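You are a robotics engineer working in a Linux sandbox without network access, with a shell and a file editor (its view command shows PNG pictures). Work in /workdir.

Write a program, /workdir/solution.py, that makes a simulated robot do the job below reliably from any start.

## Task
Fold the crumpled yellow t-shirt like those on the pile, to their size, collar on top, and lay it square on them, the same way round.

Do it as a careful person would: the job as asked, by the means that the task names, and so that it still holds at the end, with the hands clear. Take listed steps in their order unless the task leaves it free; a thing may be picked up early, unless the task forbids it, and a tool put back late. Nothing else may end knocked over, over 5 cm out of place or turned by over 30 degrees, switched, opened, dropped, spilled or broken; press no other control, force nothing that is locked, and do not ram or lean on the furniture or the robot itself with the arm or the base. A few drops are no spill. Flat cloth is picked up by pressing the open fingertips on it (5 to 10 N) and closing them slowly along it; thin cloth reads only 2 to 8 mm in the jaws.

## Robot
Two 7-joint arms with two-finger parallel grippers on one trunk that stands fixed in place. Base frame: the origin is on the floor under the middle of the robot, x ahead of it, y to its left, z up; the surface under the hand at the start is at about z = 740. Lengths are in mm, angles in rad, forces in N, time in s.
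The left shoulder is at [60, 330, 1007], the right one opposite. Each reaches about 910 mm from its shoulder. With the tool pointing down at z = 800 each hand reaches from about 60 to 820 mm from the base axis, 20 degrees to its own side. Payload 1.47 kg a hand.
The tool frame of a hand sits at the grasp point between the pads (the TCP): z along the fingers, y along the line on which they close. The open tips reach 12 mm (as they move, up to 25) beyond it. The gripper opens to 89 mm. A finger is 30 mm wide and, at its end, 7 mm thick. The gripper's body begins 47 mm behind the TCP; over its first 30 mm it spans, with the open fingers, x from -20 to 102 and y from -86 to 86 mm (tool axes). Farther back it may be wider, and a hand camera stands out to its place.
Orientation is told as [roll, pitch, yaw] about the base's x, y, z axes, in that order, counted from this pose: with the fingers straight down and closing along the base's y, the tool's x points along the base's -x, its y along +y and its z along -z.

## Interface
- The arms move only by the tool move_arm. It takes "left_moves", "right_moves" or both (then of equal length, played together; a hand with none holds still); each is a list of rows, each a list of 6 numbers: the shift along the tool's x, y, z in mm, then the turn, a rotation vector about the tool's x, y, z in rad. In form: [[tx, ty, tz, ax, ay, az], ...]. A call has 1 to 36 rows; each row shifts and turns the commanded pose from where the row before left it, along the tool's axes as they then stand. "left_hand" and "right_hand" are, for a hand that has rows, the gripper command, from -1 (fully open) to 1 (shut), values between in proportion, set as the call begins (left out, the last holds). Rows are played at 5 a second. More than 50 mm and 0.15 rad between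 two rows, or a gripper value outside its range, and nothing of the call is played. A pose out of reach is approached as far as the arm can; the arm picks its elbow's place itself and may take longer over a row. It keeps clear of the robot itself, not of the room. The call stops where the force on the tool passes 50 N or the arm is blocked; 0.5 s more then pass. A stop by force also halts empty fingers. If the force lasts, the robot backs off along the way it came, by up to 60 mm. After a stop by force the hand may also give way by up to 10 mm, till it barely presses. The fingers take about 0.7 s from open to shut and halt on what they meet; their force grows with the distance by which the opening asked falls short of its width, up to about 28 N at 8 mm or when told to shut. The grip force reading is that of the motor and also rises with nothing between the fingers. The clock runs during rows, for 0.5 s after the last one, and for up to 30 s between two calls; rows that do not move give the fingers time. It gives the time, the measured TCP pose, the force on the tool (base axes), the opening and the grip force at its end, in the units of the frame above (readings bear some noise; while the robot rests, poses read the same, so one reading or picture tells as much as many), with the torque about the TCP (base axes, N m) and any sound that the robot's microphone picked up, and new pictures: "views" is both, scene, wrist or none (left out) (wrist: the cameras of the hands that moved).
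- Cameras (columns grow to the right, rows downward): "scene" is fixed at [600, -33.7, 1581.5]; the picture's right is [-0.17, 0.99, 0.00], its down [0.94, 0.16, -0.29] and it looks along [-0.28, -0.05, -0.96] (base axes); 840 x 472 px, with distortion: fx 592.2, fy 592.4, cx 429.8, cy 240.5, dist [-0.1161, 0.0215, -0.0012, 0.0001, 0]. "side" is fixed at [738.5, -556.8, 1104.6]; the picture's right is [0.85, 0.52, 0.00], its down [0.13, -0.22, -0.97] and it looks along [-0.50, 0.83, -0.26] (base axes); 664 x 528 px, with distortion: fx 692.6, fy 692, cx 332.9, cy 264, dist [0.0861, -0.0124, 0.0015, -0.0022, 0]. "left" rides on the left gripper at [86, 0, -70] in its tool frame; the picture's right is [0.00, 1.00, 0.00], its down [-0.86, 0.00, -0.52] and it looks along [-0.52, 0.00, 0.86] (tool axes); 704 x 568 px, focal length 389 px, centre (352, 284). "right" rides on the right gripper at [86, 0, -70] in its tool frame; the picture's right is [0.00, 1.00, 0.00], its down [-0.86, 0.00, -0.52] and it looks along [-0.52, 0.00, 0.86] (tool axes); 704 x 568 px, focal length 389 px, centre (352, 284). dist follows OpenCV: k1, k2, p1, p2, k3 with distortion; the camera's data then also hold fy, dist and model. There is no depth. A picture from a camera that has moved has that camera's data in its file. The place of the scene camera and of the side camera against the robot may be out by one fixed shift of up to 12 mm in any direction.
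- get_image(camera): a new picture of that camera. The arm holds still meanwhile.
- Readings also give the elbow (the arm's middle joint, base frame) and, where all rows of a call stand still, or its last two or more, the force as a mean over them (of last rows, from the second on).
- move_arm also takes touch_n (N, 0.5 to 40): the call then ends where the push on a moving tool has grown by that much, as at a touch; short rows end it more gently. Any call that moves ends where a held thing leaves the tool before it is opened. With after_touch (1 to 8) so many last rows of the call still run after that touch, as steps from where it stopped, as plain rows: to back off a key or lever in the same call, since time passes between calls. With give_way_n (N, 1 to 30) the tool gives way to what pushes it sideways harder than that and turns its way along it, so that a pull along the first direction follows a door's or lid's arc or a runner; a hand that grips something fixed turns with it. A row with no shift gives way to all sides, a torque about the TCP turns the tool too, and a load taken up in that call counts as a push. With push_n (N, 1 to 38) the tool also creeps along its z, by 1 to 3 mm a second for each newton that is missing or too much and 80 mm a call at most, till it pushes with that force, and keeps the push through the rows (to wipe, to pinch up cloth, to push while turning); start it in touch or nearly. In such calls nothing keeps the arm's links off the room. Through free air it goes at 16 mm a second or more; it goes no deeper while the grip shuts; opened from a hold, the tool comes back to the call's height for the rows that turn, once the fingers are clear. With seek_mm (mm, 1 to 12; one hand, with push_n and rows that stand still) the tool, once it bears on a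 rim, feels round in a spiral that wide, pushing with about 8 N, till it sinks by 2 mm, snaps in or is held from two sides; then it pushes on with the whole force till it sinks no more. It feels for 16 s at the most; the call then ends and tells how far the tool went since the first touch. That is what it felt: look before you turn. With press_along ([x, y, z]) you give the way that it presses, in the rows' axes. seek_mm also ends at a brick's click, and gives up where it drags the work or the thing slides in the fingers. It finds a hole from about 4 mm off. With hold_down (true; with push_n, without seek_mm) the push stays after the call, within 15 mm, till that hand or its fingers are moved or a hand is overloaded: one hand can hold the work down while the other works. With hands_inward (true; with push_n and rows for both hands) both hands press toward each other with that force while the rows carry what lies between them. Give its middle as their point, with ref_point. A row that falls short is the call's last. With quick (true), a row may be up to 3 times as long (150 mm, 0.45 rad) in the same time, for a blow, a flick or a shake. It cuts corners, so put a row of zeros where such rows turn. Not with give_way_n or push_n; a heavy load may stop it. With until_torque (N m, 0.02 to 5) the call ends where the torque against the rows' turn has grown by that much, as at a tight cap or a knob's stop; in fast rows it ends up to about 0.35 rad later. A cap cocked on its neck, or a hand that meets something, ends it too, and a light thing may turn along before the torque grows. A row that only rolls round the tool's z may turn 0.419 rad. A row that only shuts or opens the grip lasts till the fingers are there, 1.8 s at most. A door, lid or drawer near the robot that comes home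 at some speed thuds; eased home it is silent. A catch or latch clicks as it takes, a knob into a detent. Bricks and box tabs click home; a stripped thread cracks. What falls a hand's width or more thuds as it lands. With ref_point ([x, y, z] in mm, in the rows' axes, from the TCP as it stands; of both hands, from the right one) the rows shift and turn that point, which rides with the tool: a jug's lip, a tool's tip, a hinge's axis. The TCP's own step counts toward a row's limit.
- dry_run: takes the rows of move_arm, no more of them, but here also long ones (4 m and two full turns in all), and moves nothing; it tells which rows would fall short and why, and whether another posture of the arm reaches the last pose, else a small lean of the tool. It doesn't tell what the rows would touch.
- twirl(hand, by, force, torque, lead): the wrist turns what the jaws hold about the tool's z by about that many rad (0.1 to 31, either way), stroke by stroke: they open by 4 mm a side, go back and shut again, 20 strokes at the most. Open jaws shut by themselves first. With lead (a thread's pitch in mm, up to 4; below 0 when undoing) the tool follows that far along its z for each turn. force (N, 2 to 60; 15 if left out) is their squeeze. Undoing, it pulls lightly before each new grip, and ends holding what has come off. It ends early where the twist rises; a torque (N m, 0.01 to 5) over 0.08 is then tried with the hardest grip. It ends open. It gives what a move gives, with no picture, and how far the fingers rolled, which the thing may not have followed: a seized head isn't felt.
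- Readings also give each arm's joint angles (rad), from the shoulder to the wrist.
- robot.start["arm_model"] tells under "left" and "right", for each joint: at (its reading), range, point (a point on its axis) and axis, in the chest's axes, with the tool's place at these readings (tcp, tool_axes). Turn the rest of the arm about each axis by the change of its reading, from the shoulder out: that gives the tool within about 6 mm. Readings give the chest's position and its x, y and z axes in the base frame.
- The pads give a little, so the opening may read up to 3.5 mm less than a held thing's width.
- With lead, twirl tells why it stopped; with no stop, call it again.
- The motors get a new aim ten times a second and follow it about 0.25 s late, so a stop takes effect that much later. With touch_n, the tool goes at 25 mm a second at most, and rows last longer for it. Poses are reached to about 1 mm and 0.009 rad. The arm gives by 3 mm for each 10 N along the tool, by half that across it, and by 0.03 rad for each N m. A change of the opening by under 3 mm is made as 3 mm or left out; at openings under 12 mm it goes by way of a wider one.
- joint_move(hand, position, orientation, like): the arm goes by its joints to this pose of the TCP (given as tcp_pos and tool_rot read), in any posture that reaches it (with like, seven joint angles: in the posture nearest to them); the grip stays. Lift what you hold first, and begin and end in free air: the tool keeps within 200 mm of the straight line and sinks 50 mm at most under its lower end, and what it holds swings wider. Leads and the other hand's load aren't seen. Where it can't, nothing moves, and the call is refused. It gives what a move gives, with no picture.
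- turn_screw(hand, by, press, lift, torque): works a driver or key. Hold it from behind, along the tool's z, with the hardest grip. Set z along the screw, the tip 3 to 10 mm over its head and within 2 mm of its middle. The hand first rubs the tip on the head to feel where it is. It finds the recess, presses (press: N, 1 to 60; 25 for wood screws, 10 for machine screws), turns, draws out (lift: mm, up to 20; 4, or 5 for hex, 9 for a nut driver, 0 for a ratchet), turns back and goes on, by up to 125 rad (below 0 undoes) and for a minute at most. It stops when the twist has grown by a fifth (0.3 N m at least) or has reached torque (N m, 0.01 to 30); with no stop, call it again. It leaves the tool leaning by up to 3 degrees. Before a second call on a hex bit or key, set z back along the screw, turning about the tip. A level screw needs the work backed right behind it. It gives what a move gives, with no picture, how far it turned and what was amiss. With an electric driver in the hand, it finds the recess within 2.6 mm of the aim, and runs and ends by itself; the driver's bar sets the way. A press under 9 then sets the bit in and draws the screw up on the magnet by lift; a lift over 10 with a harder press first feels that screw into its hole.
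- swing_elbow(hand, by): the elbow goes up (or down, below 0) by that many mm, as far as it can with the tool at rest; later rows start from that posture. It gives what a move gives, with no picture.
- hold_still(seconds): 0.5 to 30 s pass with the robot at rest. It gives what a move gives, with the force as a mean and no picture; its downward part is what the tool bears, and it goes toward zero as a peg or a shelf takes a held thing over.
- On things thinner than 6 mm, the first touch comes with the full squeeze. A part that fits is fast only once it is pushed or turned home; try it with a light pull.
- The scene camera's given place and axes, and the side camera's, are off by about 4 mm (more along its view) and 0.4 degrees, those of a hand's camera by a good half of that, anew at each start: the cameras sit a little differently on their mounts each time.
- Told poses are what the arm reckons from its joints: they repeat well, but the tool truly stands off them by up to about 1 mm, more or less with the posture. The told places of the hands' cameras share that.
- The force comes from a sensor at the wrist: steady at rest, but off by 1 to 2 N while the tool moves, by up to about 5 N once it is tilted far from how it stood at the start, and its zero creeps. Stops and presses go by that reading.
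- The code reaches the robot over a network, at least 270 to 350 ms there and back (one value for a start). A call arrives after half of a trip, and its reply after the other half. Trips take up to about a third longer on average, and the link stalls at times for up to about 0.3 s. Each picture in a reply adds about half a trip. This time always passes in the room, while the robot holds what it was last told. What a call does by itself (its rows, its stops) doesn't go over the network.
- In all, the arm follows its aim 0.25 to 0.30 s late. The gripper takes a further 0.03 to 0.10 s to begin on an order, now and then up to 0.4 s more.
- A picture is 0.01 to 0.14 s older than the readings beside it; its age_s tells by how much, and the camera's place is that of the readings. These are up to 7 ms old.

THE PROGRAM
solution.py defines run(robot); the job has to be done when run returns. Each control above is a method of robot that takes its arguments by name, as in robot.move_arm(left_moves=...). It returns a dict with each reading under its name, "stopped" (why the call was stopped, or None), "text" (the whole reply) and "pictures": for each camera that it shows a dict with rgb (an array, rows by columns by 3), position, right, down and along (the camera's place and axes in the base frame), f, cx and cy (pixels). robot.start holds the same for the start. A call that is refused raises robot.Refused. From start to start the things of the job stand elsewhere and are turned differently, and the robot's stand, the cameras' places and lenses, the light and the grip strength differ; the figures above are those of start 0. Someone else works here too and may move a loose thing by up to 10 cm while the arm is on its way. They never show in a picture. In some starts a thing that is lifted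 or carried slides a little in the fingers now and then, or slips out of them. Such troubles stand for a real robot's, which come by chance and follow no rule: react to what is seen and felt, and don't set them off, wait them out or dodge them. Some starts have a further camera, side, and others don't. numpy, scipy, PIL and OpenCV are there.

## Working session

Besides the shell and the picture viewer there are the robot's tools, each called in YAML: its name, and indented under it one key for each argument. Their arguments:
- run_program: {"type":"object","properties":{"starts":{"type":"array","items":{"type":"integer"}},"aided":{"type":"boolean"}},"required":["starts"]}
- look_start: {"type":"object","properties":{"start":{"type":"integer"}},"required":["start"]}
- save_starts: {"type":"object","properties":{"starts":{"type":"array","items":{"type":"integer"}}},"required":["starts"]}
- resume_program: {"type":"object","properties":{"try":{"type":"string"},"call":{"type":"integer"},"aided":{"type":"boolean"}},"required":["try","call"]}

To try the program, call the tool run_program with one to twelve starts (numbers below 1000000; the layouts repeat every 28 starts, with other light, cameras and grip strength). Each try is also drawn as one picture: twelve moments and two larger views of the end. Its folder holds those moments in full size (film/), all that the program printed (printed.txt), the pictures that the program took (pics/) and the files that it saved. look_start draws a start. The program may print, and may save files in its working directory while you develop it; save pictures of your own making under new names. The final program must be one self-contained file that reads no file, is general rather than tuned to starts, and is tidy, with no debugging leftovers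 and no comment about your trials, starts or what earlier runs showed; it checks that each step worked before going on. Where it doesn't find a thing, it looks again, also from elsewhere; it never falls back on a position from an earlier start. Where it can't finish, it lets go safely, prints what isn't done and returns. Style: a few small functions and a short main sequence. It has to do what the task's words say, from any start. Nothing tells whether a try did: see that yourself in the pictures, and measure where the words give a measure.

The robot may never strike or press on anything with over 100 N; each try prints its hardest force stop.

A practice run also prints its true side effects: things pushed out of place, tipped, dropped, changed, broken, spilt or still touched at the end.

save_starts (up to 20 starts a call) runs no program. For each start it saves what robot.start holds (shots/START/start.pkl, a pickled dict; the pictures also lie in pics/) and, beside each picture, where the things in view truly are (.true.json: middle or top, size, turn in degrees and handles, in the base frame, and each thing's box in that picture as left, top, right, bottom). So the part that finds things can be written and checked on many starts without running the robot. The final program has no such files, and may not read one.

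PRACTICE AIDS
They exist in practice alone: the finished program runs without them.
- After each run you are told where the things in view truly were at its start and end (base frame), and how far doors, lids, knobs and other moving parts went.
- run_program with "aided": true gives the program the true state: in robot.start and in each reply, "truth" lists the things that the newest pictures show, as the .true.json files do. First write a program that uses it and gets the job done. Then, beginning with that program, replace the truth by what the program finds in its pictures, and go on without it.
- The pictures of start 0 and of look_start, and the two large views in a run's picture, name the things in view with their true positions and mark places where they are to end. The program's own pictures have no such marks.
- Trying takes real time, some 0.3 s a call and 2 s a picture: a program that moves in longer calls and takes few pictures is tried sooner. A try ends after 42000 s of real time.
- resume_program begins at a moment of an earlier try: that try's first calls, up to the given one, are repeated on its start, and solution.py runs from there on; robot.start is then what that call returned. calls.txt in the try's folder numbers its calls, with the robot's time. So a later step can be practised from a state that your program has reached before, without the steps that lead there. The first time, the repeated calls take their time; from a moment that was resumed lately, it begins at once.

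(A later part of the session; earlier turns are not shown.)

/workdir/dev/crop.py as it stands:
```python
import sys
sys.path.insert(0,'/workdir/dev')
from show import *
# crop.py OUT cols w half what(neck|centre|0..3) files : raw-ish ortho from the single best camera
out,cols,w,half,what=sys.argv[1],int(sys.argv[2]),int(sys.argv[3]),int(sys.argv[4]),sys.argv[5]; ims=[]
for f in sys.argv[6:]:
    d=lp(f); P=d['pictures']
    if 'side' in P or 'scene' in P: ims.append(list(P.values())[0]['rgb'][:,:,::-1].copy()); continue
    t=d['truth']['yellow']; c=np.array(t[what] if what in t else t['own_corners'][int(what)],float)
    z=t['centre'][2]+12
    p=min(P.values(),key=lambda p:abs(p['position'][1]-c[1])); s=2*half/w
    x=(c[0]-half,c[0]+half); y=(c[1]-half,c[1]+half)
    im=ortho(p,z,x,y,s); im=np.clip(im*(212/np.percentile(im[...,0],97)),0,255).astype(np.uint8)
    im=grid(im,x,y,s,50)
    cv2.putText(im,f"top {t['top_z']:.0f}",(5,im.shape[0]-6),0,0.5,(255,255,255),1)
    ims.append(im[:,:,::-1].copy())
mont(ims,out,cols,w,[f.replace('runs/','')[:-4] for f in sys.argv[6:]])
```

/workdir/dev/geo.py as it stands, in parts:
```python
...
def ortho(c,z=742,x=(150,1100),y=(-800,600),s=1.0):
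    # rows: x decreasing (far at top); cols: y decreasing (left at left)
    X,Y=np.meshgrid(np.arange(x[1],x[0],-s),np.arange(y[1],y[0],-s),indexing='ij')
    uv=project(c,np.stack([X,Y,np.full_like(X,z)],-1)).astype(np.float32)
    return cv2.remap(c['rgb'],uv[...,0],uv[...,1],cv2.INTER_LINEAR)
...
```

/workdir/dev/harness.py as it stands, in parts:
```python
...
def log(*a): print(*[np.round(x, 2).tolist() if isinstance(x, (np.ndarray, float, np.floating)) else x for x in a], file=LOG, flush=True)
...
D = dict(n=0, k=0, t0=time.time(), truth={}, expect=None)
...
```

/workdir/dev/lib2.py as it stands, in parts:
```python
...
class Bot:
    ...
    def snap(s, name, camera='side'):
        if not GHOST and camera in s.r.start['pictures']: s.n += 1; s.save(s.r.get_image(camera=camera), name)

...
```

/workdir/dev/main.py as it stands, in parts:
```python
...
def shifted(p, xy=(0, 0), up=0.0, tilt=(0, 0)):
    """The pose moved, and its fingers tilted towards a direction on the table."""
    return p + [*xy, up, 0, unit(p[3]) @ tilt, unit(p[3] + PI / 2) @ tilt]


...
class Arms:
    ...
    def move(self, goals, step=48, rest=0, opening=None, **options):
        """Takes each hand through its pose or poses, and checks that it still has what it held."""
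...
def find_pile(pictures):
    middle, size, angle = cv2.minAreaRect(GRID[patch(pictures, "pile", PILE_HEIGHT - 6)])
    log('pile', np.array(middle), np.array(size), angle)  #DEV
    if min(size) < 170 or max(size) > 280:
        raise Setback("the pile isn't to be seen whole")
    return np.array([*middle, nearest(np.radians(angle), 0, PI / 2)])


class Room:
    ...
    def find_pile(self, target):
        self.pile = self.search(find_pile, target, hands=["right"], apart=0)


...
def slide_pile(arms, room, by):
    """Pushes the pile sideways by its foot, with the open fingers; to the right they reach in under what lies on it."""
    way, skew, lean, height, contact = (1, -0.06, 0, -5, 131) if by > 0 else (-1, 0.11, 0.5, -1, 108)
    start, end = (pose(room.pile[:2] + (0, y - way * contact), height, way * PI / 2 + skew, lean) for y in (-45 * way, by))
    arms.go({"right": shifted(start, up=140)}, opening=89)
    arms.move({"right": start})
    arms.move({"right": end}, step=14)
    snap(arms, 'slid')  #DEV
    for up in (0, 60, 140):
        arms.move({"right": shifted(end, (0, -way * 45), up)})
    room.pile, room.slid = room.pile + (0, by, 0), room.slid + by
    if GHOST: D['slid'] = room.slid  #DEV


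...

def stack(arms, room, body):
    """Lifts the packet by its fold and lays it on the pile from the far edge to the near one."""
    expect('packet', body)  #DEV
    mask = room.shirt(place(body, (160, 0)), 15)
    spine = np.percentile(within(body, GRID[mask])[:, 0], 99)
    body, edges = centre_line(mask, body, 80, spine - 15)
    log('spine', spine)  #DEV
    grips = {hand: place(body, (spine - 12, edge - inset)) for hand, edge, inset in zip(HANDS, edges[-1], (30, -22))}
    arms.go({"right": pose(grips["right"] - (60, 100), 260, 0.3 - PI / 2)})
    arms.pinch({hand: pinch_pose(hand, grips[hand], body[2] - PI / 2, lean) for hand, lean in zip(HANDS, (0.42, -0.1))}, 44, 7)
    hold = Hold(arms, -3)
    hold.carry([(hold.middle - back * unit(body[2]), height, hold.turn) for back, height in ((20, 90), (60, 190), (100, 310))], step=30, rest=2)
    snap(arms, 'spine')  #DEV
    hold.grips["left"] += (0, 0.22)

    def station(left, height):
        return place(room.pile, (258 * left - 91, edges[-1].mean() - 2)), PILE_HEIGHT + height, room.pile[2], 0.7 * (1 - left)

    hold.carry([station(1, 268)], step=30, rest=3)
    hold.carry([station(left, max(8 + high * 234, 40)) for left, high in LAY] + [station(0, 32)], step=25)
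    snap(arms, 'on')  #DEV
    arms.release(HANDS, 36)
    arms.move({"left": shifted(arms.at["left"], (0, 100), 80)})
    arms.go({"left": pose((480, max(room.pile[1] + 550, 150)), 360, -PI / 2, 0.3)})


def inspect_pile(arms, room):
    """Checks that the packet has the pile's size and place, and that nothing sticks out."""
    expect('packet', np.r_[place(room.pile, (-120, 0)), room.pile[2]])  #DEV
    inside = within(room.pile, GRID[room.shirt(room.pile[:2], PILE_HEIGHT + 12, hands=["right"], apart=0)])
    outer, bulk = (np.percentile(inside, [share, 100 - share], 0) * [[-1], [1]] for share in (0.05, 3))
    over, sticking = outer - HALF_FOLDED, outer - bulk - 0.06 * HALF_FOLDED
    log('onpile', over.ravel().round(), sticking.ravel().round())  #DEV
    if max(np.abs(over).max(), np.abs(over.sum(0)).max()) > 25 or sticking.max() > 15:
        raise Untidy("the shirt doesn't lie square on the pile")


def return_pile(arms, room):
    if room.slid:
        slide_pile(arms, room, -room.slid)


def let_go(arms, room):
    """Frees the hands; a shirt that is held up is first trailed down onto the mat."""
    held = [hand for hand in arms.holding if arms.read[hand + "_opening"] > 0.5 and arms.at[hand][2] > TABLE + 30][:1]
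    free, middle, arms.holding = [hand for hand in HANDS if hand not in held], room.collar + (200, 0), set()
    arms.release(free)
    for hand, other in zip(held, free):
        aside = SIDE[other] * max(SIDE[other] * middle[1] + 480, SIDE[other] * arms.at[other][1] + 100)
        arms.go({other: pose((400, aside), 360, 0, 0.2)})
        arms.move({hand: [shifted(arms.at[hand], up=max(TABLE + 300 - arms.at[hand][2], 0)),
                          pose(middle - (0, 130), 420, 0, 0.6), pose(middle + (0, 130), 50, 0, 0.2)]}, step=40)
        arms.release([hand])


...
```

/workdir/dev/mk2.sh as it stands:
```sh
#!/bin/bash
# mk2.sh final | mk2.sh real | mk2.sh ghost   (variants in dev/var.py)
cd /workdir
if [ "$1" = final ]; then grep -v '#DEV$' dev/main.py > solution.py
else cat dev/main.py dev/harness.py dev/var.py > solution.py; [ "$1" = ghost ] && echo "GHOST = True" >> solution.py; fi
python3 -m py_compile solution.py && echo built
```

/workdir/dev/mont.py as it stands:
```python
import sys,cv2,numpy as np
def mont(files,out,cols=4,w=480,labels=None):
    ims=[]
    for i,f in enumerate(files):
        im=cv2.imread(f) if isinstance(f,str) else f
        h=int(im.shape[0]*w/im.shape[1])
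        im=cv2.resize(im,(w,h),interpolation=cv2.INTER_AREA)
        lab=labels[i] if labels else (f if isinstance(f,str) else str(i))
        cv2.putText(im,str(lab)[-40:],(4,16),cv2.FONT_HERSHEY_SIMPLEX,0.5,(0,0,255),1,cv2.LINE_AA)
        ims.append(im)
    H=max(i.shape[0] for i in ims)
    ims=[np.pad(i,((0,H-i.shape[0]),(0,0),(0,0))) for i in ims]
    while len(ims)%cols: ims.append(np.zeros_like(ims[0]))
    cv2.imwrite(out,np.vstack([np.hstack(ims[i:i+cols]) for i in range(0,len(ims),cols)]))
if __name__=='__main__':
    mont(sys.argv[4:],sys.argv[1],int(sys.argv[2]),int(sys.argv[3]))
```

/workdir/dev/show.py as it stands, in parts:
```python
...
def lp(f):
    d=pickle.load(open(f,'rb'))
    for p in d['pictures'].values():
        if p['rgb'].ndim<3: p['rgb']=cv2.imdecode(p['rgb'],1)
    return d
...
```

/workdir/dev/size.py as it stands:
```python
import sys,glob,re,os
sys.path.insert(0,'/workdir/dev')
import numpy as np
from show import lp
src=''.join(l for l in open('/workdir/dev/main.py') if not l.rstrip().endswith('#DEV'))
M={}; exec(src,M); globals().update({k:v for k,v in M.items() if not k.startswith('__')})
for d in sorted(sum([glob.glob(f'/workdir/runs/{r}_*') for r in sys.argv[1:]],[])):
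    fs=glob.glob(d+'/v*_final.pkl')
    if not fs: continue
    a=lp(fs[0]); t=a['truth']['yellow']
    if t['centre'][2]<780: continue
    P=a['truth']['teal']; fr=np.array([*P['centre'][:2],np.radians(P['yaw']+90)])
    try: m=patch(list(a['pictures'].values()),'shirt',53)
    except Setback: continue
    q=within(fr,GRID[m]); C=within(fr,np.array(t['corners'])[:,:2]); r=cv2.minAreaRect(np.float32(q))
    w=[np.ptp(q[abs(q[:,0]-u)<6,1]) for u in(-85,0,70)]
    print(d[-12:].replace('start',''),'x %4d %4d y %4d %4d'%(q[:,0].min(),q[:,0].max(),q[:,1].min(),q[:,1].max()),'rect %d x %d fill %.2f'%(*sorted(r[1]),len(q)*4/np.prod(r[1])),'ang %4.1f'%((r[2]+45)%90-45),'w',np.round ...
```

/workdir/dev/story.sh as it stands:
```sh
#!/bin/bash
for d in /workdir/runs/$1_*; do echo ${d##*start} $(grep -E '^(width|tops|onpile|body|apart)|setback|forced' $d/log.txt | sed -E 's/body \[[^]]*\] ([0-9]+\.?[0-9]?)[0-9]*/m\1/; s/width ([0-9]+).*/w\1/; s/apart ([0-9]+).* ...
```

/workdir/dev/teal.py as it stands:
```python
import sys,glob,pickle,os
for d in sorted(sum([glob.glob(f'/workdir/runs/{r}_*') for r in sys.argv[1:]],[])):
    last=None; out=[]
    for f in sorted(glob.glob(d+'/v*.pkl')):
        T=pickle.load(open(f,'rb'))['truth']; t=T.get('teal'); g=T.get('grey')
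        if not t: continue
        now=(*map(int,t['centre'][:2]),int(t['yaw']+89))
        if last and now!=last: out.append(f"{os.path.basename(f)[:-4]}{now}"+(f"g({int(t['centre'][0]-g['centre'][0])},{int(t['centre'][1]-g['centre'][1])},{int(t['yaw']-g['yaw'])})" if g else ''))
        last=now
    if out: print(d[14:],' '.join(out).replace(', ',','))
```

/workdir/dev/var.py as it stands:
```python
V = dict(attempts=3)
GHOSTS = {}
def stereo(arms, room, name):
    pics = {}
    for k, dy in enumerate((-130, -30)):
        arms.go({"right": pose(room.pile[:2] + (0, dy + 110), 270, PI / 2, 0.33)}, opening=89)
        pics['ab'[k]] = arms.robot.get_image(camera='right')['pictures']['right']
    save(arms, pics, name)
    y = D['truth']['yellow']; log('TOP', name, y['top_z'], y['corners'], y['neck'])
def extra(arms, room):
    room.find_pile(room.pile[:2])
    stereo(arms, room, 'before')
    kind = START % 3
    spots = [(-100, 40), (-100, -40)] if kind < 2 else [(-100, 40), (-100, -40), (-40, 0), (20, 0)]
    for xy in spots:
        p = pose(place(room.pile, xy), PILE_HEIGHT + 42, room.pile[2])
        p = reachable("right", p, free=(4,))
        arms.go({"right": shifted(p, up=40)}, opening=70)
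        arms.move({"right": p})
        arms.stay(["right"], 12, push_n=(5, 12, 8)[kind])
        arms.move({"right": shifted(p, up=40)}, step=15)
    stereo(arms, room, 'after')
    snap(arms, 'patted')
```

View /tmp/s.png

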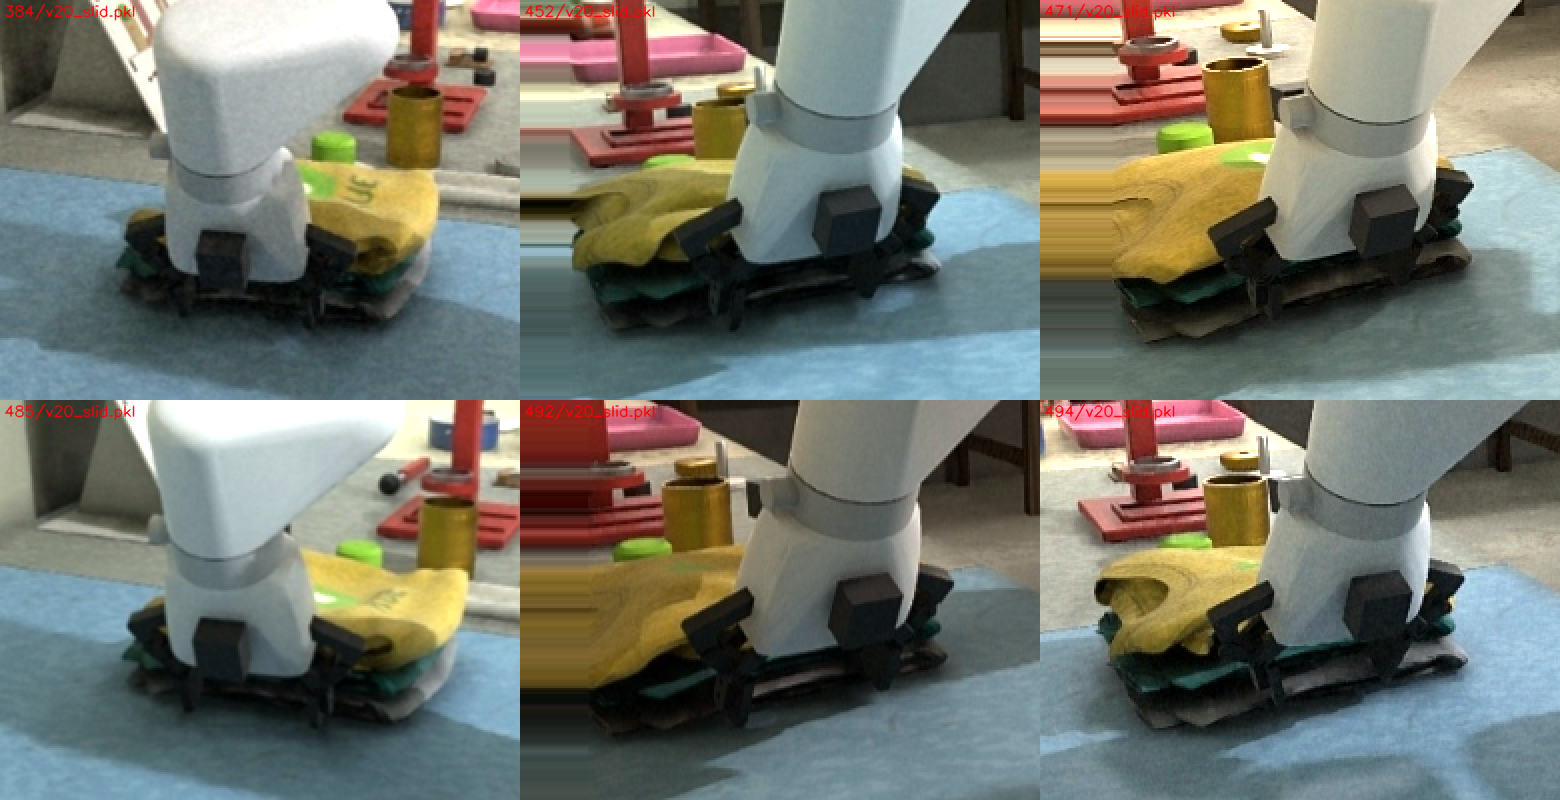

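```bash
cd /workdir; python3 - <<'E'
s=open('dev/main.py').read()
def rep(a,b):
    global s
    assert s.count(a)==1,a
    s=s.replace(a,b)
rep('''    """Pushes the pile sideways by its foot, with the open fingers; to the right they reach in under what lies on it."""''',
    '''    """Nudges the pile sideways by its foot, with the open fingers; to the right they reach in under what lies on it."""''')
rep('''    arms.move({"right": end}, step=14)
    snap(arms, 'slid')  #DEV
    for up in (0, 60, 140):
''','''    for left in np.arange(0, abs(by), 80)[::-1]:
        for back in (0, 25):
            arms.move({"right": shifted(end, (0, -way * (left + back)))}, step=14)
    snap(arms, 'slid')  #DEV
    for up in (0, 140):
''')
rep('''def inspect_pile(arms, room):''','''def inspect_pile(arms, room, leeway=0):''')
rep('''.max()) > 25 or sticking.max() > 15:''','''.max()) > 25 + leeway or sticking.max() > 15 + leeway / 2:''')
rep('''def return_pile(arms, room):
    if room.slid:
        slide_pile(arms, room, -room.slid)


''','')
rep('''    stack(arms, room, body)
    inspect_pile(arms, room)
''','''    stack(arms, room, body)
    inspect_pile(arms, room)
    if room.slid:
        slide_pile(arms, room, -room.slid)
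        inspect_pile(arms, room, 15)
''')
rep('''            let_go(arms, room)
        return_pile(arms, room)
''','''            let_go(arms, room)
            if room.slid:
                slide_pile(arms, room, -room.slid)
''')
open('dev/main.py','w').write(s)
v=open('dev/var.py').read().replace("    room.find_pile(room.pile[:2])\n","")
v=v.replace("GHOSTS = {}","GHOSTS = {27: [10], 55: [27]}")
v=v.replace("    y = D['truth']['yellow']; log(","    y = D['truth']['yellow']; log(")
open('dev/var.py','w').write(v)
E
dev/mk2.sh ghost
```

```text
built
```

run_program:
  starts: [27,55]
  aided: true

```text
start 27: the program ran to its end; ended at 306 s after 117 calls; force stops 0; side effects: none; picture: runs/035_start27/film.png
truly, at the start (base frame, mm): yellow t-shirt middle [645.0, 217.0, 766.0], its own corners (two of the hem, then the upper outer ends) [[591.0, 192.0, 746.0], [616.0, 240.0, 742.0], [656.0, 184.0, 741.0], [638.0, 363.0, 747.0]], the middle of its top edge [684.0, 257.0, 742.0], 21% lying open; folded teal t-shirt middle [641.0, -288.0, 771.0], turned -89.0 degrees
truly, at the end (base frame, mm): yellow t-shirt middle [645.0, 217.0, 766.0], its own corners (two of the hem, then the upper outer ends) [[591.0, 192.0, 746.0], [616.0, 240.0, 742.0], [656.0, 184.0, 741.0], [638.0, 363.0, 747.0]], the middle of its top edge [684.0, 257.0, 742.0], 21% lying open; press barrel middle [600.0, -615.0, 778.0], turned -90.0 degrees; noodle die middle [490.0, -615.0, 747.0], turned -90.0 degrees; catch dish middle [515.0, -520.0, 748.0], turned -90.0 degrees; dough roll middle [665.0, -530.0, 765.0], turned -90.0 degrees; dough saucer middle [665.0, -530.0, 746.0], turned -90.0 degrees; dough press stand middle [635.0, -808.0, 843.0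], turned -90.0 degrees
The shirt lies folded on the pile.

start 55: the program ran to its end; ended at 273 s after 101 calls; force stops 0; side effects: none; picture: runs/035_start55/film.png
truly, at the start (base frame, mm): yellow t-shirt middle [645.0, 217.0, 766.0], its own corners (two of the hem, then the upper outer ends) [[591.0, 192.0, 746.0], [616.0, 240.0, 742.0], [656.0, 184.0, 741.0], [638.0, 363.0, 747.0]], the middle of its top edge [684.0, 257.0, 742.0], 21% lying open; folded teal t-shirt middle [641.0, -288.0, 771.0], turned -89.0 degrees; folded grey t-shirt middle [639.0, -296.0, 750.0], turned -91.0 degrees
truly, at the end (base frame, mm): yellow t-shirt middle [645.0, 217.0, 766.0], its own corners (two of the hem, then the upper outer ends) [[591.0, 192.0, 746.0], [616.0, 240.0, 742.0], [656.0, 184.0, 741.0], [638.0, 363.0, 747.0]], the middle of its top edge [684.0, 257.0, 742.0], 21% lying open; folded teal t-shirt middle [641.0, -288.0, 771.0], turned -89.0 degrees; folded grey t-shirt middle [639.0, -296.0, 750.0], turned -91.0 degrees
The shirt lies folded on the pile.
```

```bash
cd /workdir; grep -E 'extra|TOP' runs/035_start55/log.txt | cut -c1-150 | head -8; dev/mk2.sh real; cp dev/main.py dev/main_036.py
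```

```text
[84] L27 extra.stereo.go t=242.7 | r [640, -307, 1080] [1.57, 0.33, 0.0] F[0.4, 0.8, 1.1] o88.7 J[-0.5, 0.5, 0.6, 1.1, 0.1, 1.6, -1.5]
[86] L27 extra.stereo.go t=244.8 | r [640, -207, 1080] [1.57, 0.33, 0.0] F[0.1, 0.2, -0.3] o88.7 J[-0.4, 0.5, 0.6, 1.2, 0.1, 1.5, -1.4]
TOP before 820.0 [[759.0, 256.0, 743.0], [626.0, 365.0, 748.0], [522.0, 179.0, 745.0], [657.0, 84.0, 769.0]] [684.0, 257.0, 742.0]
[88] L27 extra.go t=248.8 | r [540, -247, 912] [0.0, 0.0, 0.0] F[-0.1, 0.0, -0.1] o69.9 J[-0.3, 0.1, 0.5, 2.0, -0.0, 1.0, 0.2]
[89] L27 extra t=249.8 | r [540, -247, 872] [0.0, 0.0, 0.0] F[0.6, 0.6, -0.3] o69.9 J[-0.3, 0.2, 0.5, 2.1, -0.1, 0.9, 0.2]
[90] L27 extra t=253.1 | r [537, -247, 810] [-0.0, -0.01, 0.0] F[0.1, 0.3, -0.4] o69.9 J[-0.3, 0.3, 0.5, 2.2, -0.2, 0.8, 0.3]
[91] L27 extra t=255.5 | r [540, -247, 912] [0.0, 0.0, 0.0] F[0.4, 0.4, -0.7] o69.9 J[-0.3, 0.1, 0.5, 2.0, -0.0, 1.0, 0.2]
[92] L27 extra.go t=257.6 | r [540, -327, 912] [0.0, 0.0, 0.0] F[0.3, 0.3, -0.7] o69.9 J[-0.4, 0.1, 0.4, 2.1, -0.0, 1.0, 0.0]
built
```

run_program:
  starts: [514,522,527,507,511,531,519,521,524,528,529,530]
  aided: true

```text
start 514: the program ran to its end; ended at 374 s after 165 calls; force stops 0; side effects: none; picture: runs/036_start514/film.png
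truly, at the start (base frame, mm): yellow t-shirt middle [554.0, -242.0, 766.0], its own corners (two of the hem, then the upper outer ends) [[500.0, -268.0, 746.0], [524.0, -219.0, 742.0], [565.0, -275.0, 741.0], [545.0, -96.0, 747.0]], the middle of its top edge [592.0, -201.0, 742.0], 20% lying open; folded teal t-shirt middle [491.0, -638.0, 771.0], turned -89.0 degrees; folded grey t-shirt middle [489.0, -646.0, 750.0], turned -91.0 degrees
truly, at the end (base frame, mm): yellow t-shirt middle [504.0, -639.0, 797.0], its own corners (two of the hem, then the upper outer ends) [[600.0, -595.0, 787.0], [606.0, -661.0, 794.0], [532.0, -652.0, 794.0], [566.0, -634.0, 801.0]], the middle of its top edge [619.0, -644.0, 783.0], 26% lying open; folded teal t-shirt middle [508.0, -638.0, 771.0], turned -86.0 degrees; folded grey t-shirt middle [511.0, -632.0, 750.0], turned -87.0 degrees; dough roll middle [515.0, -880.0, 765.0], turned -90.0 degrees; dough saucer middle [515.0, -880.0, 746.0], turned -90.0 degrees; catch dish middle [365.0, -870.0, 748.0], turned -90.0 degrees
The shirt lies folded on the pile.

start 522: the program ran to its end; ended at 369 s after 166 calls; force stops 0; side effects: none; picture: runs/036_start522/film.png
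truly, at the start (base frame, mm): yellow t-shirt middle [572.0, -162.0, 766.0], its own corners (two of the hem, then the upper outer ends) [[512.0, -165.0, 746.0], [553.0, -130.0, 742.0], [569.0, -197.0, 741.0], [621.0, -25.0, 747.0]], the middle of its top edge [623.0, -140.0, 742.0], 20% lying open
truly, at the end (base frame, mm): yellow t-shirt middle [491.0, -658.0, 798.0], its own corners (two of the hem, then the upper outer ends) [[575.0, -612.0, 795.0], [598.0, -696.0, 788.0], [534.0, -658.0, 792.0], [547.0, -621.0, 797.0]], the middle of its top edge [596.0, -663.0, 784.0], 26% lying open; folded teal t-shirt middle [504.0, -652.0, 771.0], turned -87.0 degrees; folded grey t-shirt middle [507.0, -650.0, 750.0], turned -88.0 degrees; dough roll middle [515.0, -880.0, 765.0], turned -90.0 degrees; dough saucer middle [515.0, -880.0, 746.0], turned -90.0 degrees; catch dish middle [365.0, -870.0, 748.0], turned -90.0 degrees
The shirt lies folded on the pile.

start 527: the program ran to its end; ended at 396 s after 176 calls; force stops 0; side effects: none; picture: runs/036_start527/film.png
truly, at the start (base frame, mm): yellow t-shirt middle [598.0, -144.0, 766.0], its own corners (two of the hem, then the upper outer ends) [[540.0, -156.0, 746.0], [574.0, -115.0, 742.0], [602.0, -178.0, 741.0], [624.0, 0.0, 747.0]], the middle of its top edge [645.0, -113.0, 742.0], 20% lying open; folded teal t-shirt middle [591.0, -538.0, 771.0], turned -89.0 degrees; folded grey t-shirt middle [589.0, -546.0, 750.0], turned -91.0 degrees
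truly, at the end (base frame, mm): yellow t-shirt middle [597.0, -543.0, 795.0], its own corners (two of the hem, then the upper outer ends) [[679.0, -495.0, 784.0], [682.0, -575.0, 786.0], [647.0, -530.0, 793.0], [656.0, -508.0, 795.0]], the middle of its top edge [728.0, -549.0, 780.0], 29% lying open; folded teal t-shirt middle [603.0, -539.0, 771.0], turned -87.0 degrees; folded grey t-shirt middle [606.0, -539.0, 750.0], turned -88.0 degrees; dough roll middle [615.0, -780.0, 765.0], turned -90.0 degrees; dough saucer middle [615.0, -780.0, 746.0], turned -90.0 degrees; catch dish middle [465.0, -770.0, 748.0], turned -90.0 degrees
The shirt lies folded on the pile.

start 507: the program ran to its end; ended at 371 s after 170 calls; force stops 0; side effects: none; picture: runs/036_start507/film.png
truly, at the start (base frame, mm): yellow t-shirt middle [516.0, -102.0, 766.0], its own corners (two of the hem, then the upper outer ends) [[456.0, -105.0, 746.0], [497.0, -70.0, 742.0], [513.0, -137.0, 741.0], [565.0, 35.0, 747.0]], the middle of its top edge [567.0, -80.0, 742.0], 20% lying open; folded teal t-shirt middle [491.0, -538.0, 771.0], turned -89.0 degrees
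truly, at the end (base frame, mm): yellow t-shirt middle [490.0, -546.0, 798.0], its own corners (two of the hem, then the upper outer ends) [[584.0, -499.0, 796.0], [584.0, -602.0, 786.0], [550.0, -584.0, 808.0], [546.0, -534.0, 794.0]], the middle of its top edge [603.0, -554.0, 783.0], 25% lying open; folded teal t-shirt middle [503.0, -543.0, 771.0], turned -87.0 degrees; folded grey t-shirt middle [505.0, -538.0, 750.0], turned -87.0 degrees; dough roll middle [515.0, -780.0, 765.0], turned -90.0 degrees; dough saucer middle [515.0, -780.0, 746.0], turned -90.0 degrees; catch dish middle [365.0, -770.0, 748.0], turned -90.0 degrees
The shirt lies folded on the pile.

start 511: the program ran to its end; ended at 332 s after 142 calls; force stops 0; side effects: none; picture: runs/036_start511/film.png
truly, at the start (base frame, mm): yellow t-shirt middle [487.0, 427.0, 766.0], its own corners (two of the hem, then the upper outer ends) [[428.0, 420.0, 746.0], [467.0, 458.0, 742.0], [487.0, 392.0, 741.0], [527.0, 568.0, 747.0]], the middle of its top edge [537.0, 453.0, 742.0], 20% lying open; folded teal t-shirt middle [441.0, -88.0, 771.0], turned -89.0 degrees; folded grey t-shirt middle [439.0, -96.0, 750.0], turned -91.0 degrees
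truly, at the end (base frame, mm): yellow t-shirt middle [439.0, -88.0, 795.0], its own corners (two of the hem, then the upper outer ends) [[518.0, -46.0, 787.0], [513.0, -111.0, 786.0], [487.0, -101.0, 798.0], [485.0, -70.0, 801.0]], the middle of its top edge [565.0, -84.0, 776.0], 28% lying open; folded teal t-shirt middle [441.0, -88.0, 771.0], turned -89.0 degrees; folded grey t-shirt middle [439.0, -96.0, 750.0], turned -91.0 degrees; dough roll middle [465.0, -330.0, 765.0], turned -90.0 degrees; dough saucer middle [465.0, -330.0, 746.0], turned -90.0 degrees; catch dish middle [315.0, -320.0, 748.0], turned -90.0 degrees
The shirt lies folded on the pile.

start 531: the program ran to its end; ended at 354 s after 158 calls; force stops 0; side effects: none; picture: runs/036_start531/film.png
truly, at the start (base frame, mm): yellow t-shirt middle [645.0, 217.0, 766.0], its own corners (two of the hem, then the upper outer ends) [[591.0, 192.0, 746.0], [615.0, 240.0, 742.0], [656.0, 184.0, 741.0], [638.0, 363.0, 747.0]], the middle of its top edge [684.0, 257.0, 742.0], 21% lying open
truly, at the end (base frame, mm): yellow t-shirt middle [638.0, -294.0, 797.0], its own corners (two of the hem, then the upper outer ends) [[703.0, -237.0, 789.0], [759.0, -363.0, 789.0], [690.0, -288.0, 790.0], [676.0, -275.0, 799.0]], the middle of its top edge [764.0, -295.0, 782.0], 29% lying open; folded teal t-shirt middle [642.0, -292.0, 771.0], turned -87.0 degrees; folded grey t-shirt middle [644.0, -292.0, 750.0], turned -89.0 degrees; dough roll middle [665.0, -530.0, 765.0], turned -90.0 degrees; dough saucer middle [665.0, -530.0, 746.0], turned -90.0 degrees; catch dish middle [515.0, -520.0, 748.0], turned -90.0 degrees
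The shirt lies folded on the pile.

start 519: the program ran to its end; ended at 361 s after 164 calls; force stops 0; side effects: none; picture: runs/036_start519/film.png
truly, at the start (base frame, mm): yellow t-shirt middle [520.0, -47.0, 766.0], its own corners (two of the hem, then the upper outer ends) [[472.0, -83.0, 746.0], [486.0, -31.0, 742.0], [538.0, -76.0, 741.0], [480.0, 94.0, 747.0]], the middle of its top edge [548.0, 1.0, 742.0], 20% lying open; folded teal t-shirt middle [491.0, -438.0, 771.0], turned -89.0 degrees; folded grey t-shirt middle [489.0, -446.0, 750.0], turned -91.0 degrees
truly, at the end (base frame, mm): yellow t-shirt middle [493.0, -448.0, 798.0], its own corners (two of the hem, then the upper outer ends) [[578.0, -408.0, 785.0], [587.0, -491.0, 789.0], [536.0, -463.0, 796.0], [557.0, -427.0, 785.0]], the middle of its top edge [619.0, -454.0, 781.0], 27% lying open; folded teal t-shirt middle [500.0, -448.0, 771.0], turned -88.0 degrees; folded grey t-shirt middle [500.0, -449.0, 750.0], turned -89.0 degrees; dough roll middle [515.0, -680.0, 765.0], turned -90.0 degrees; dough saucer middle [515.0, -680.0, 746.0], turned -90.0 degrees; catch dish middle [365.0, -670.0, 748.0], turned -90.0 degrees
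The shirt lies folded on the pile.

start 521: the program ran to its end; ended at 314 s after 142 calls; force stops 0; side effects: none; picture: runs/036_start521/film.png
truly, at the start (base frame, mm): yellow t-shirt middle [553.0, 94.0, 766.0], its own corners (two of the hem, then the upper outer ends) [[509.0, 54.0, 746.0], [518.0, 107.0, 742.0], [574.0, 66.0, 741.0], [503.0, 231.0, 747.0]], the middle of its top edge [578.0, 144.0, 742.0], 20% lying open; folded teal t-shirt middle [441.0, -388.0, 771.0], turned -89.0 degrees; folded grey t-shirt middle [439.0, -396.0, 750.0], turned -91.0 degrees
truly, at the end (base frame, mm): yellow t-shirt middle [441.0, -391.0, 797.0], its own corners (two of the hem, then the upper outer ends) [[548.0, -343.0, 789.0], [523.0, -410.0, 783.0], [500.0, -361.0, 802.0], [470.0, -390.0, 798.0]], the middle of its top edge [561.0, -392.0, 781.0], 26% lying open; folded teal t-shirt middle [441.0, -388.0, 771.0], turned -89.0 degrees; folded grey t-shirt middle [439.0, -396.0, 750.0], turned -91.0 degrees; dough roll middle [465.0, -630.0, 765.0], turned -90.0 degrees; dough saucer middle [465.0, -630.0, 746.0], turned -90.0 degrees; catch dish middle [315.0, -620.0, 748.0], turned -90.0 degrees
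The shirt lies folded on the pile.

start 524: the program ran to its end; ended at 400 s after 171 calls; force stops 0; side effects: none; picture: runs/036_start524/film.png
truly, at the start (base frame, mm): yellow t-shirt middle [475.0, -86.0, 766.0], its own corners (two of the hem, then the upper outer ends) [[434.0, -129.0, 746.0], [440.0, -75.0, 742.0], [498.0, -112.0, 741.0], [416.0, 48.0, 747.0]], the middle of its top edge [497.0, -34.0, 742.0], 21% lying open; folded teal t-shirt middle [491.0, -488.0, 771.0], turned -89.0 degrees; folded grey t-shirt middle [489.0, -496.0, 750.0], turned -91.0 degrees
truly, at the end (base frame, mm): yellow t-shirt middle [491.0, -486.0, 794.0], its own corners (two of the hem, then the upper outer ends) [[585.0, -448.0, 789.0], [583.0, -505.0, 796.0], [529.0, -511.0, 790.0], [552.0, -466.0, 797.0]], the middle of its top edge [607.0, -486.0, 783.0], 27% lying open; folded teal t-shirt middle [498.0, -485.0, 771.0], turned -87.0 degrees; folded grey t-shirt middle [500.0, -482.0, 750.0], turned -88.0 degrees; dough roll middle [515.0, -730.0, 765.0], turned -90.0 degrees; dough saucer middle [515.0, -730.0, 746.0], turned -90.0 degrees; catch dish middle [365.0, -720.0, 748.0], turned -90.0 degrees
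The shirt lies folded on the pile.

start 528: the program ran to its end; ended at 298 s after 132 calls; force stops 0; side effects: none; picture: runs/036_start528/film.png
truly, at the start (base frame, mm): yellow t-shirt middle [508.0, 65.0, 766.0], its own corners (two of the hem, then the upper outer ends) [[448.0, 66.0, 746.0], [492.0, 98.0, 742.0], [503.0, 30.0, 741.0], [566.0, 199.0, 747.0]], the middle of its top edge [560.0, 84.0, 742.0], 20% lying open; folded teal t-shirt middle [441.0, -388.0, 771.0], turned -89.0 degrees; folded grey t-shirt middle [439.0, -396.0, 750.0], turned -91.0 degrees
truly, at the end (base frame, mm): yellow t-shirt middle [434.0, -384.0, 797.0], its own corners (two of the hem, then the upper outer ends) [[535.0, -362.0, 789.0], [522.0, -415.0, 788.0], [483.0, -356.0, 803.0], [478.0, -397.0, 790.0]], the middle of its top edge [541.0, -385.0, 783.0], 26% lying open; folded teal t-shirt middle [441.0, -388.0, 771.0], turned -89.0 degrees; folded grey t-shirt middle [439.0, -396.0, 750.0], turned -91.0 degrees; dough roll middle [465.0, -630.0, 765.0], turned -90.0 degrees; dough saucer middle [465.0, -630.0, 746.0], turned -90.0 degrees; catch dish middle [315.0, -620.0, 748.0], turned -90.0 degrees
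The shirt lies folded on the pile.

start 529: the program ran to its end; ended at 357 s after 164 calls; force stops 0; side effects: none; picture: runs/036_start529/film.png
truly, at the start (base frame, mm): yellow t-shirt middle [473.0, -4.0, 766.0], its own corners (two of the hem, then the upper outer ends) [[413.0, -3.0, 746.0], [456.0, 29.0, 742.0], [469.0, -39.0, 741.0], [530.0, 130.0, 747.0]], the middle of its top edge [525.0, 15.0, 742.0], 20% lying open; folded teal t-shirt middle [491.0, -438.0, 771.0], turned -89.0 degrees; folded grey t-shirt middle [489.0, -446.0, 750.0], turned -91.0 degrees
truly, at the end (base frame, mm): yellow t-shirt middle [490.0, -438.0, 799.0], its own corners (two of the hem, then the upper outer ends) [[586.0, -400.0, 790.0], [570.0, -515.0, 793.0], [533.0, -446.0, 792.0], [551.0, -413.0, 798.0]], the middle of its top edge [614.0, -434.0, 783.0], 28% lying open; folded grey t-shirt middle [499.0, -438.0, 750.0], turned -88.0 degrees; dough roll middle [515.0, -680.0, 765.0], turned -90.0 degrees; dough saucer middle [515.0, -680.0, 746.0], turned -90.0 degrees; catch dish middle [365.0, -670.0, 748.0], turned -90.0 degrees
The shirt lies folded on the pile.

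start 530: the program ran to its end; ended at 601 s after 241 calls; force stops 0; side effects: none; picture: runs/036_start530/film.png
truly, at the start (base frame, mm): yellow t-shirt middle [594.0, -13.0, 766.0], its own corners (two of the hem, then the upper outer ends) [[535.0, -14.0, 746.0], [577.0, 19.0, 742.0], [591.0, -48.0, 741.0], [647.0, 123.0, 747.0]], the middle of its top edge [646.0, 8.0, 742.0], 20% lying open
truly, at the end (base frame, mm): yellow t-shirt middle [600.0, -443.0, 794.0], its own corners (two of the hem, then the upper outer ends) [[665.0, -407.0, 783.0], [721.0, -493.0, 788.0], [655.0, -445.0, 797.0], [645.0, -344.0, 797.0]], the middle of its top edge [726.0, -442.0, 779.0], 28% lying open; folded teal t-shirt middle [604.0, -441.0, 771.0], turned -86.0 degrees; folded grey t-shirt middle [607.0, -434.0, 750.0], turned -86.0 degrees; dough roll middle [615.0, -680.0, 765.0], turned -90.0 degrees; dough saucer middle [615.0, -680.0, 746.0], turned -90.0 degrees; catch dish middle [465.0, -670.0, 748.0], turned -90.0 degrees
The shirt lies folded on the pile.
```

```bash
cd /workdir; dev/story.sh 036; python3 dev/size.py 036 | sed 's/corners.*neck/neck/'; python3 dev/teal.py 036 | cut -c1-200; for d in runs/036_*; do echo ${d##*start} $((${d##*start}%3)) $(grep TOP $d/log.txt | awk '{print $2,$3}'); done; python3 dev/crop.py /tmp/f.png 4 380 170 centre runs/036_*/v*_final.pkl
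```

```text
507 w501 m5.8 m3.2 tops [39,19,-2,16,8,25,49] 18 209 m3.8 m1.5 m1.6 onpile [5,-6,-6,-8] [4,2,8,2] onpile [-4,-6,2,-4] [4,1,7,6]
511 w512 m3.6 m3.5 tops [30,4,-21,2,-23,10,32] 0 210 m3.3 m1.5 m1.3 onpile [-4,7,3,-4] [2,8,5,3]
514 w497 m3 m2.3 tops [28,4,-9,3,-12,11,33] 1 216 m2.8 m2.3 m1.8 onpile [-6,-3,0,-2] [4,4,6,4] onpile [-20,-3,15,3] [4,4,7,6]
519 w530 m3.9 m2.4 tops [26,3,-8,2,-17,10,33] 1 216 m3.1 m1.4 m1.3 onpile [-7,4,1,-6] [1,6,5,2] onpile [-11,4,5,-6] [3,4,5,4]
521 w519 m3.7 m2.8 tops [30,4,-8,1,-11,10,34] 1 263 m3.5 m1.6 m1.7 onpile [-4,6,0,-10] [5,10,3,2]
522 w513 m5.4 m3 tops [31,7,-18,1,-11,4,24] -1 207 m4.1 m1.9 m2.1 onpile [3,7,-13,-7] [2,6,9,4] onpile [-7,11,-4,-10] [2,5,7,5]
524 w516 m3.5 m2.7 tops [25,3,-22,-3,-19,3,23] -6 213 m3.2 m1.4 m1.4 onpile [4,8,-2,-4] [3,8,7,4] onpile [0,2,4,2] [5,5,9,6]
527 w519 m3.4 m3 tops [20,7,-5,11,-17,4,25] 4 218 m3.5 m2.5 m2.6 onpile [-2,9,3,-7] [3,7,4,2] onpile [-12,2,11,-0] [3,4,3,4]
528 w535 m3 m3.5 tops [37,7,-12,2,-13,7,33] 1 265 m3.7 m1.7 m1.7 onpile [0,-3,-6,-7] [1,8,9,4]
529 w509 m5.6 m3.3 tops [34,10,-13,6,-8,11,31] 1 210 m3.7 m1.3 m1.4 onpile [-2,-5,2,6] [2,3,5,7] onpile [-6,-3,6,10] [2,7,5,9]
530 w502 m5.7 m7.6 tops [70,53,46,35,25,58,58] 56 194 m7.5 tops [66,50,42,30,34,54,62] 52 158 ! doesn't lie flat w509 m12.7 a420 w460 m4.2 m2.5 tops [20,-1,-3,4,-9,13,41] 6 213 m2.9 m1.9 m2.3 onpile [1,3,5,-7] [7,6,7,4] onpile [-9,-5,17,-3] [7,2,9,6]
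531 w523 m4.2 m3.7 tops [23,3,-9,4,-18,2,26] 0 225 m4.9 m2 m2.2 onpile [-3,10,2,7] [4,5,4,5] onpile [-4,8,2,10] [5,5,4,6]
036_507 x -128  115 y -103  100 rect 204 x 242 fill 0.92 ang -0.8 w [193, 198, 201] neck [99, -16] top 823.0
036_511 x -117  128 y -111  107 rect 216 x 245 fill 0.92 ang -1.0 w [202, 208, 214] neck [124, 2] top 822.0
036_514 x -113  124 y -105  105 rect 210 x 237 fill 0.92 ang  0.1 w [199, 203, 209] neck [112, -15] top 822.0
036_519 x -114  125 y -117   98 rect 214 x 240 fill 0.92 ang -2.0 w [198, 204, 214] neck [119, -10] top 821.0
036_521 x -115  126 y -115   99 rect 209 x 242 fill 0.92 ang -1.7 w [198, 196, 208] neck [120, -5] top 823.0
036_522 x -132  104 y -126   94 rect 217 x 234 fill 0.90 ang -3.9 w [196, 215, 218] neck [91, -16] top 828.0
036_524 x -126  120 y -115  106 rect 220 x 247 fill 0.89 ang -0.8 w [203, 207, 221] neck [109, -7] top 820.0
036_527 x -121  123 y -117  101 rect 218 x 243 fill 0.93 ang -1.6 w [201, 209, 218] neck [125, -17] top 822.0
036_528 x -125  114 y -105  101 rect 205 x 239 fill 0.90 ang -1.0 w [186, 196, 206] neck [100, 1] top 821.0
036_529 x -123  121 y -104  114 rect 210 x 250 fill 0.92 ang  4.7 w [206, 208, 209] neck [118, 1] top 825.0
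036_530 x -120  128 y -111  100 rect 212 x 247 fill 0.89 ang  1.0 w [195, 203, 205] neck [123, -10] top 821.0
036_531 x -118  125 y -116  118 rect 231 x 247 fill 0.91 ang -2.3 w [221, 227, 227] neck [122, -9] top 821.0
036_start507 v14_slid(494,-356,0)g(2,5,2) v20_slid(503,-543,2)g(-2,-5,0)
036_start514 v14_slid(494,-354,0)g(2,5,3) v18_on(493,-354,0)g(1,5,3) v20_slid(507,-637,3)g(-4,-5,1) v25_after(508,-638,3)g(-3,-6,1)
036_start519 v14_slid(494,-347,-1)g(2,8,2) v20_slid(500,-448,1)g(0,1,1)
036_start522 v14_slid(493,-372,1)g(1,5,3) v20_slid(504,-652,2)g(-3,-2,1)
036_start524 v14_slid(493,-361,0)g(2,7,2) v20_slid(498,-485,2)g(-2,-3,1)
036_start527 v14_slid(593,-269,1)g(2,5,3) v20_slid(603,-539,2)g(-3,0,1)
036_start529 v14_slid(493,-352,0)g(2,7,2) v20_slid(498,-439,2)g(-1,-1,1)
036_start530 v22_slid(593,-274,0)g(2,6,2) v28_slid(604,-441,3)g(-3,-7,0)
036_start531 v15_slid(641,-217,2)g(1,6,3) v21_slid(642,-292,2)g(-2,0,2)
507 0 before 823.0 after 823.0
511 1 before 822.0 after 822.0
514 1 before 822.0 after 823.0
519 0 before 821.0 after 821.0
521 2 before 823.0 after 818.0
522 0 before 828.0 after 828.0
524 2 before 820.0 after 817.0
527 2 before 822.0 after 817.0
528 0 before 821.0 after 821.0
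529 1 before 825.0 after 825.0
530 2 before 821.0 after 816.0
531 0 before 821.0 after 819.0
```

View /tmp/f.png

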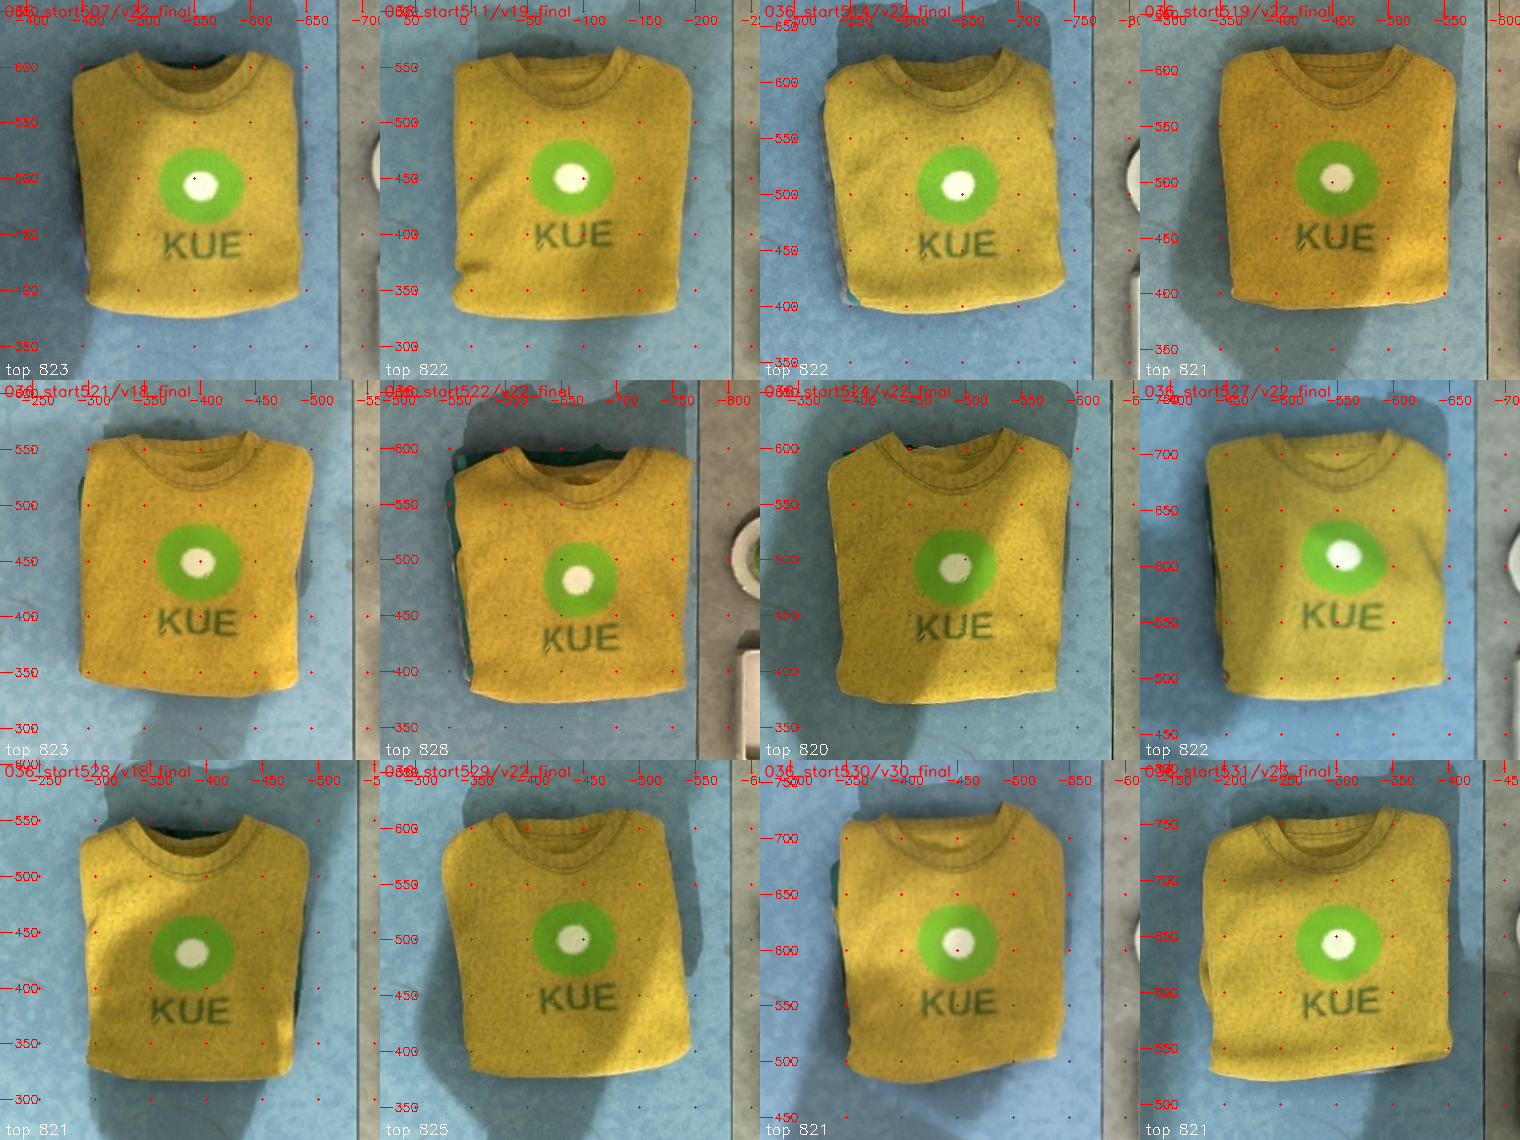

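```bash
cd /workdir; cat > dev/stereo.py <<'E'
import sys,glob
sys.path.insert(0,'/workdir/dev')
from show import *
ims=[];names=[]
for dd in sys.argv[1:]:
  for w in ('before','after'):
    f=glob.glob(f'{dd}/v*_{w}.pkl')
    if not f: continue
    d=lp(f[0]); c=d['truth']['yellow']['centre']; x=(c[0]-145,c[0]+145); y=(c[1]-135,c[1]+135)
    a,b=d['pictures']['a'],d['pictures']['b']; zs=np.arange(770,836,1.0); cost=[]
    def prep(im):
        g=np.log(np.float32(im[...,:2]).sum(-1)+10); g=cv2.GaussianBlur(g,(0,0),0.6); return g-cv2.GaussianBlur(g,(0,0),4)
    G=lambda v:cv2.GaussianBlur(v,(0,0),4.5)
    for z in zs:
        A,B=prep(ortho(a,z,x,y,1.0)),prep(ortho(b,z,x,y,1.0))
        cost.append(G(A*B)/np.sqrt(G(A*A)*G(B*B)+1e-12))
    cost=np.array(cost); H=cv2.medianBlur(np.uint8(cost.argmax(0)),7)+zs[0]-781
    im=ortho(a,800,x,y,1.0); im2=ortho(b,800,x,y,1.0)
    m=np.all([(np.float32(i[...,:2]).mean(-1)>1.5*i[...,2]) for i in (im,im2)],0)
    from scipy import ndimage
    m=ndimage.binary_erosion(ndimage.binary_fill_holes(m),iterations=4)
    print(dd[-3:],w,np.percentile(H[m],[5,25,50,75,95,99.5]),H[m].std().round(1),d['truth']['yellow']['top_z']-781)
    col=cv2.applyColorMap(np.uint8(np.clip(H*255/48,0,255)),cv2.COLORMAP_TURBO); col[~m]=0
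    im=np.clip(im*(212/np.percentile(im[...,0],97)),0,255).astype(np.uint8)
    ims+= [im[:,:,::-1].copy(),col]; names+=[dd[-3:]+w,'']
mont(ims,'/tmp/a.png',8,200,names)
E
python3 dev/stereo.py runs/036_start{521,524,527,530,511,514,529,507,519,522}
```

```text
521 before [21. 31. 34. 39. 44. 46.] 7.3 42.0
521 after [19. 27. 30. 35. 40. 42.] 6.9 37.0
524 before [23. 27. 33. 37. 43. 52.] 6.4 39.0
524 after [21. 24. 28. 32. 38. 41.] 5.5 36.0
527 before [14. 27. 33. 39. 44. 47.] 9.0 41.0
527 after [14. 24. 30. 34. 38. 47.] 7.4 36.0
530 before [13. 22. 28. 34. 37. 53.] 7.9 40.0
530 after [14. 21. 24. 28. 32. 52.] 6.3 35.0
511 before [13. 21. 27. 32. 38. 41.] 7.5 41.0
511 after [12.   20.   24.   30.   38.   43.23] 7.7 41.0
514 before [23. 30. 35. 38. 44. 47.] 6.4 41.0
514 after [21. 28. 33. 37. 43. 53.] 7.0 42.0
529 before [11. 21. 28. 32. 39. 53.] 8.3 44.0
529 after [11. 19. 26. 32. 38. 53.] 8.7 44.0
507 before [22. 29. 33. 38. 43. 45.] 6.5 42.0
507 after [22. 28. 32. 37. 43. 46.] 6.6 42.0
519 before [15.    24.    29.    33.    37.    51.045] 7.2 40.0
519 after [15. 25. 29. 33. 37. 51.] 7.0 40.0
522 before [19. 24. 30. 34. 44. 54.] 8.0 47.0
522 after [20. 25. 30. 35. 44. 54.] 7.8 47.0
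```

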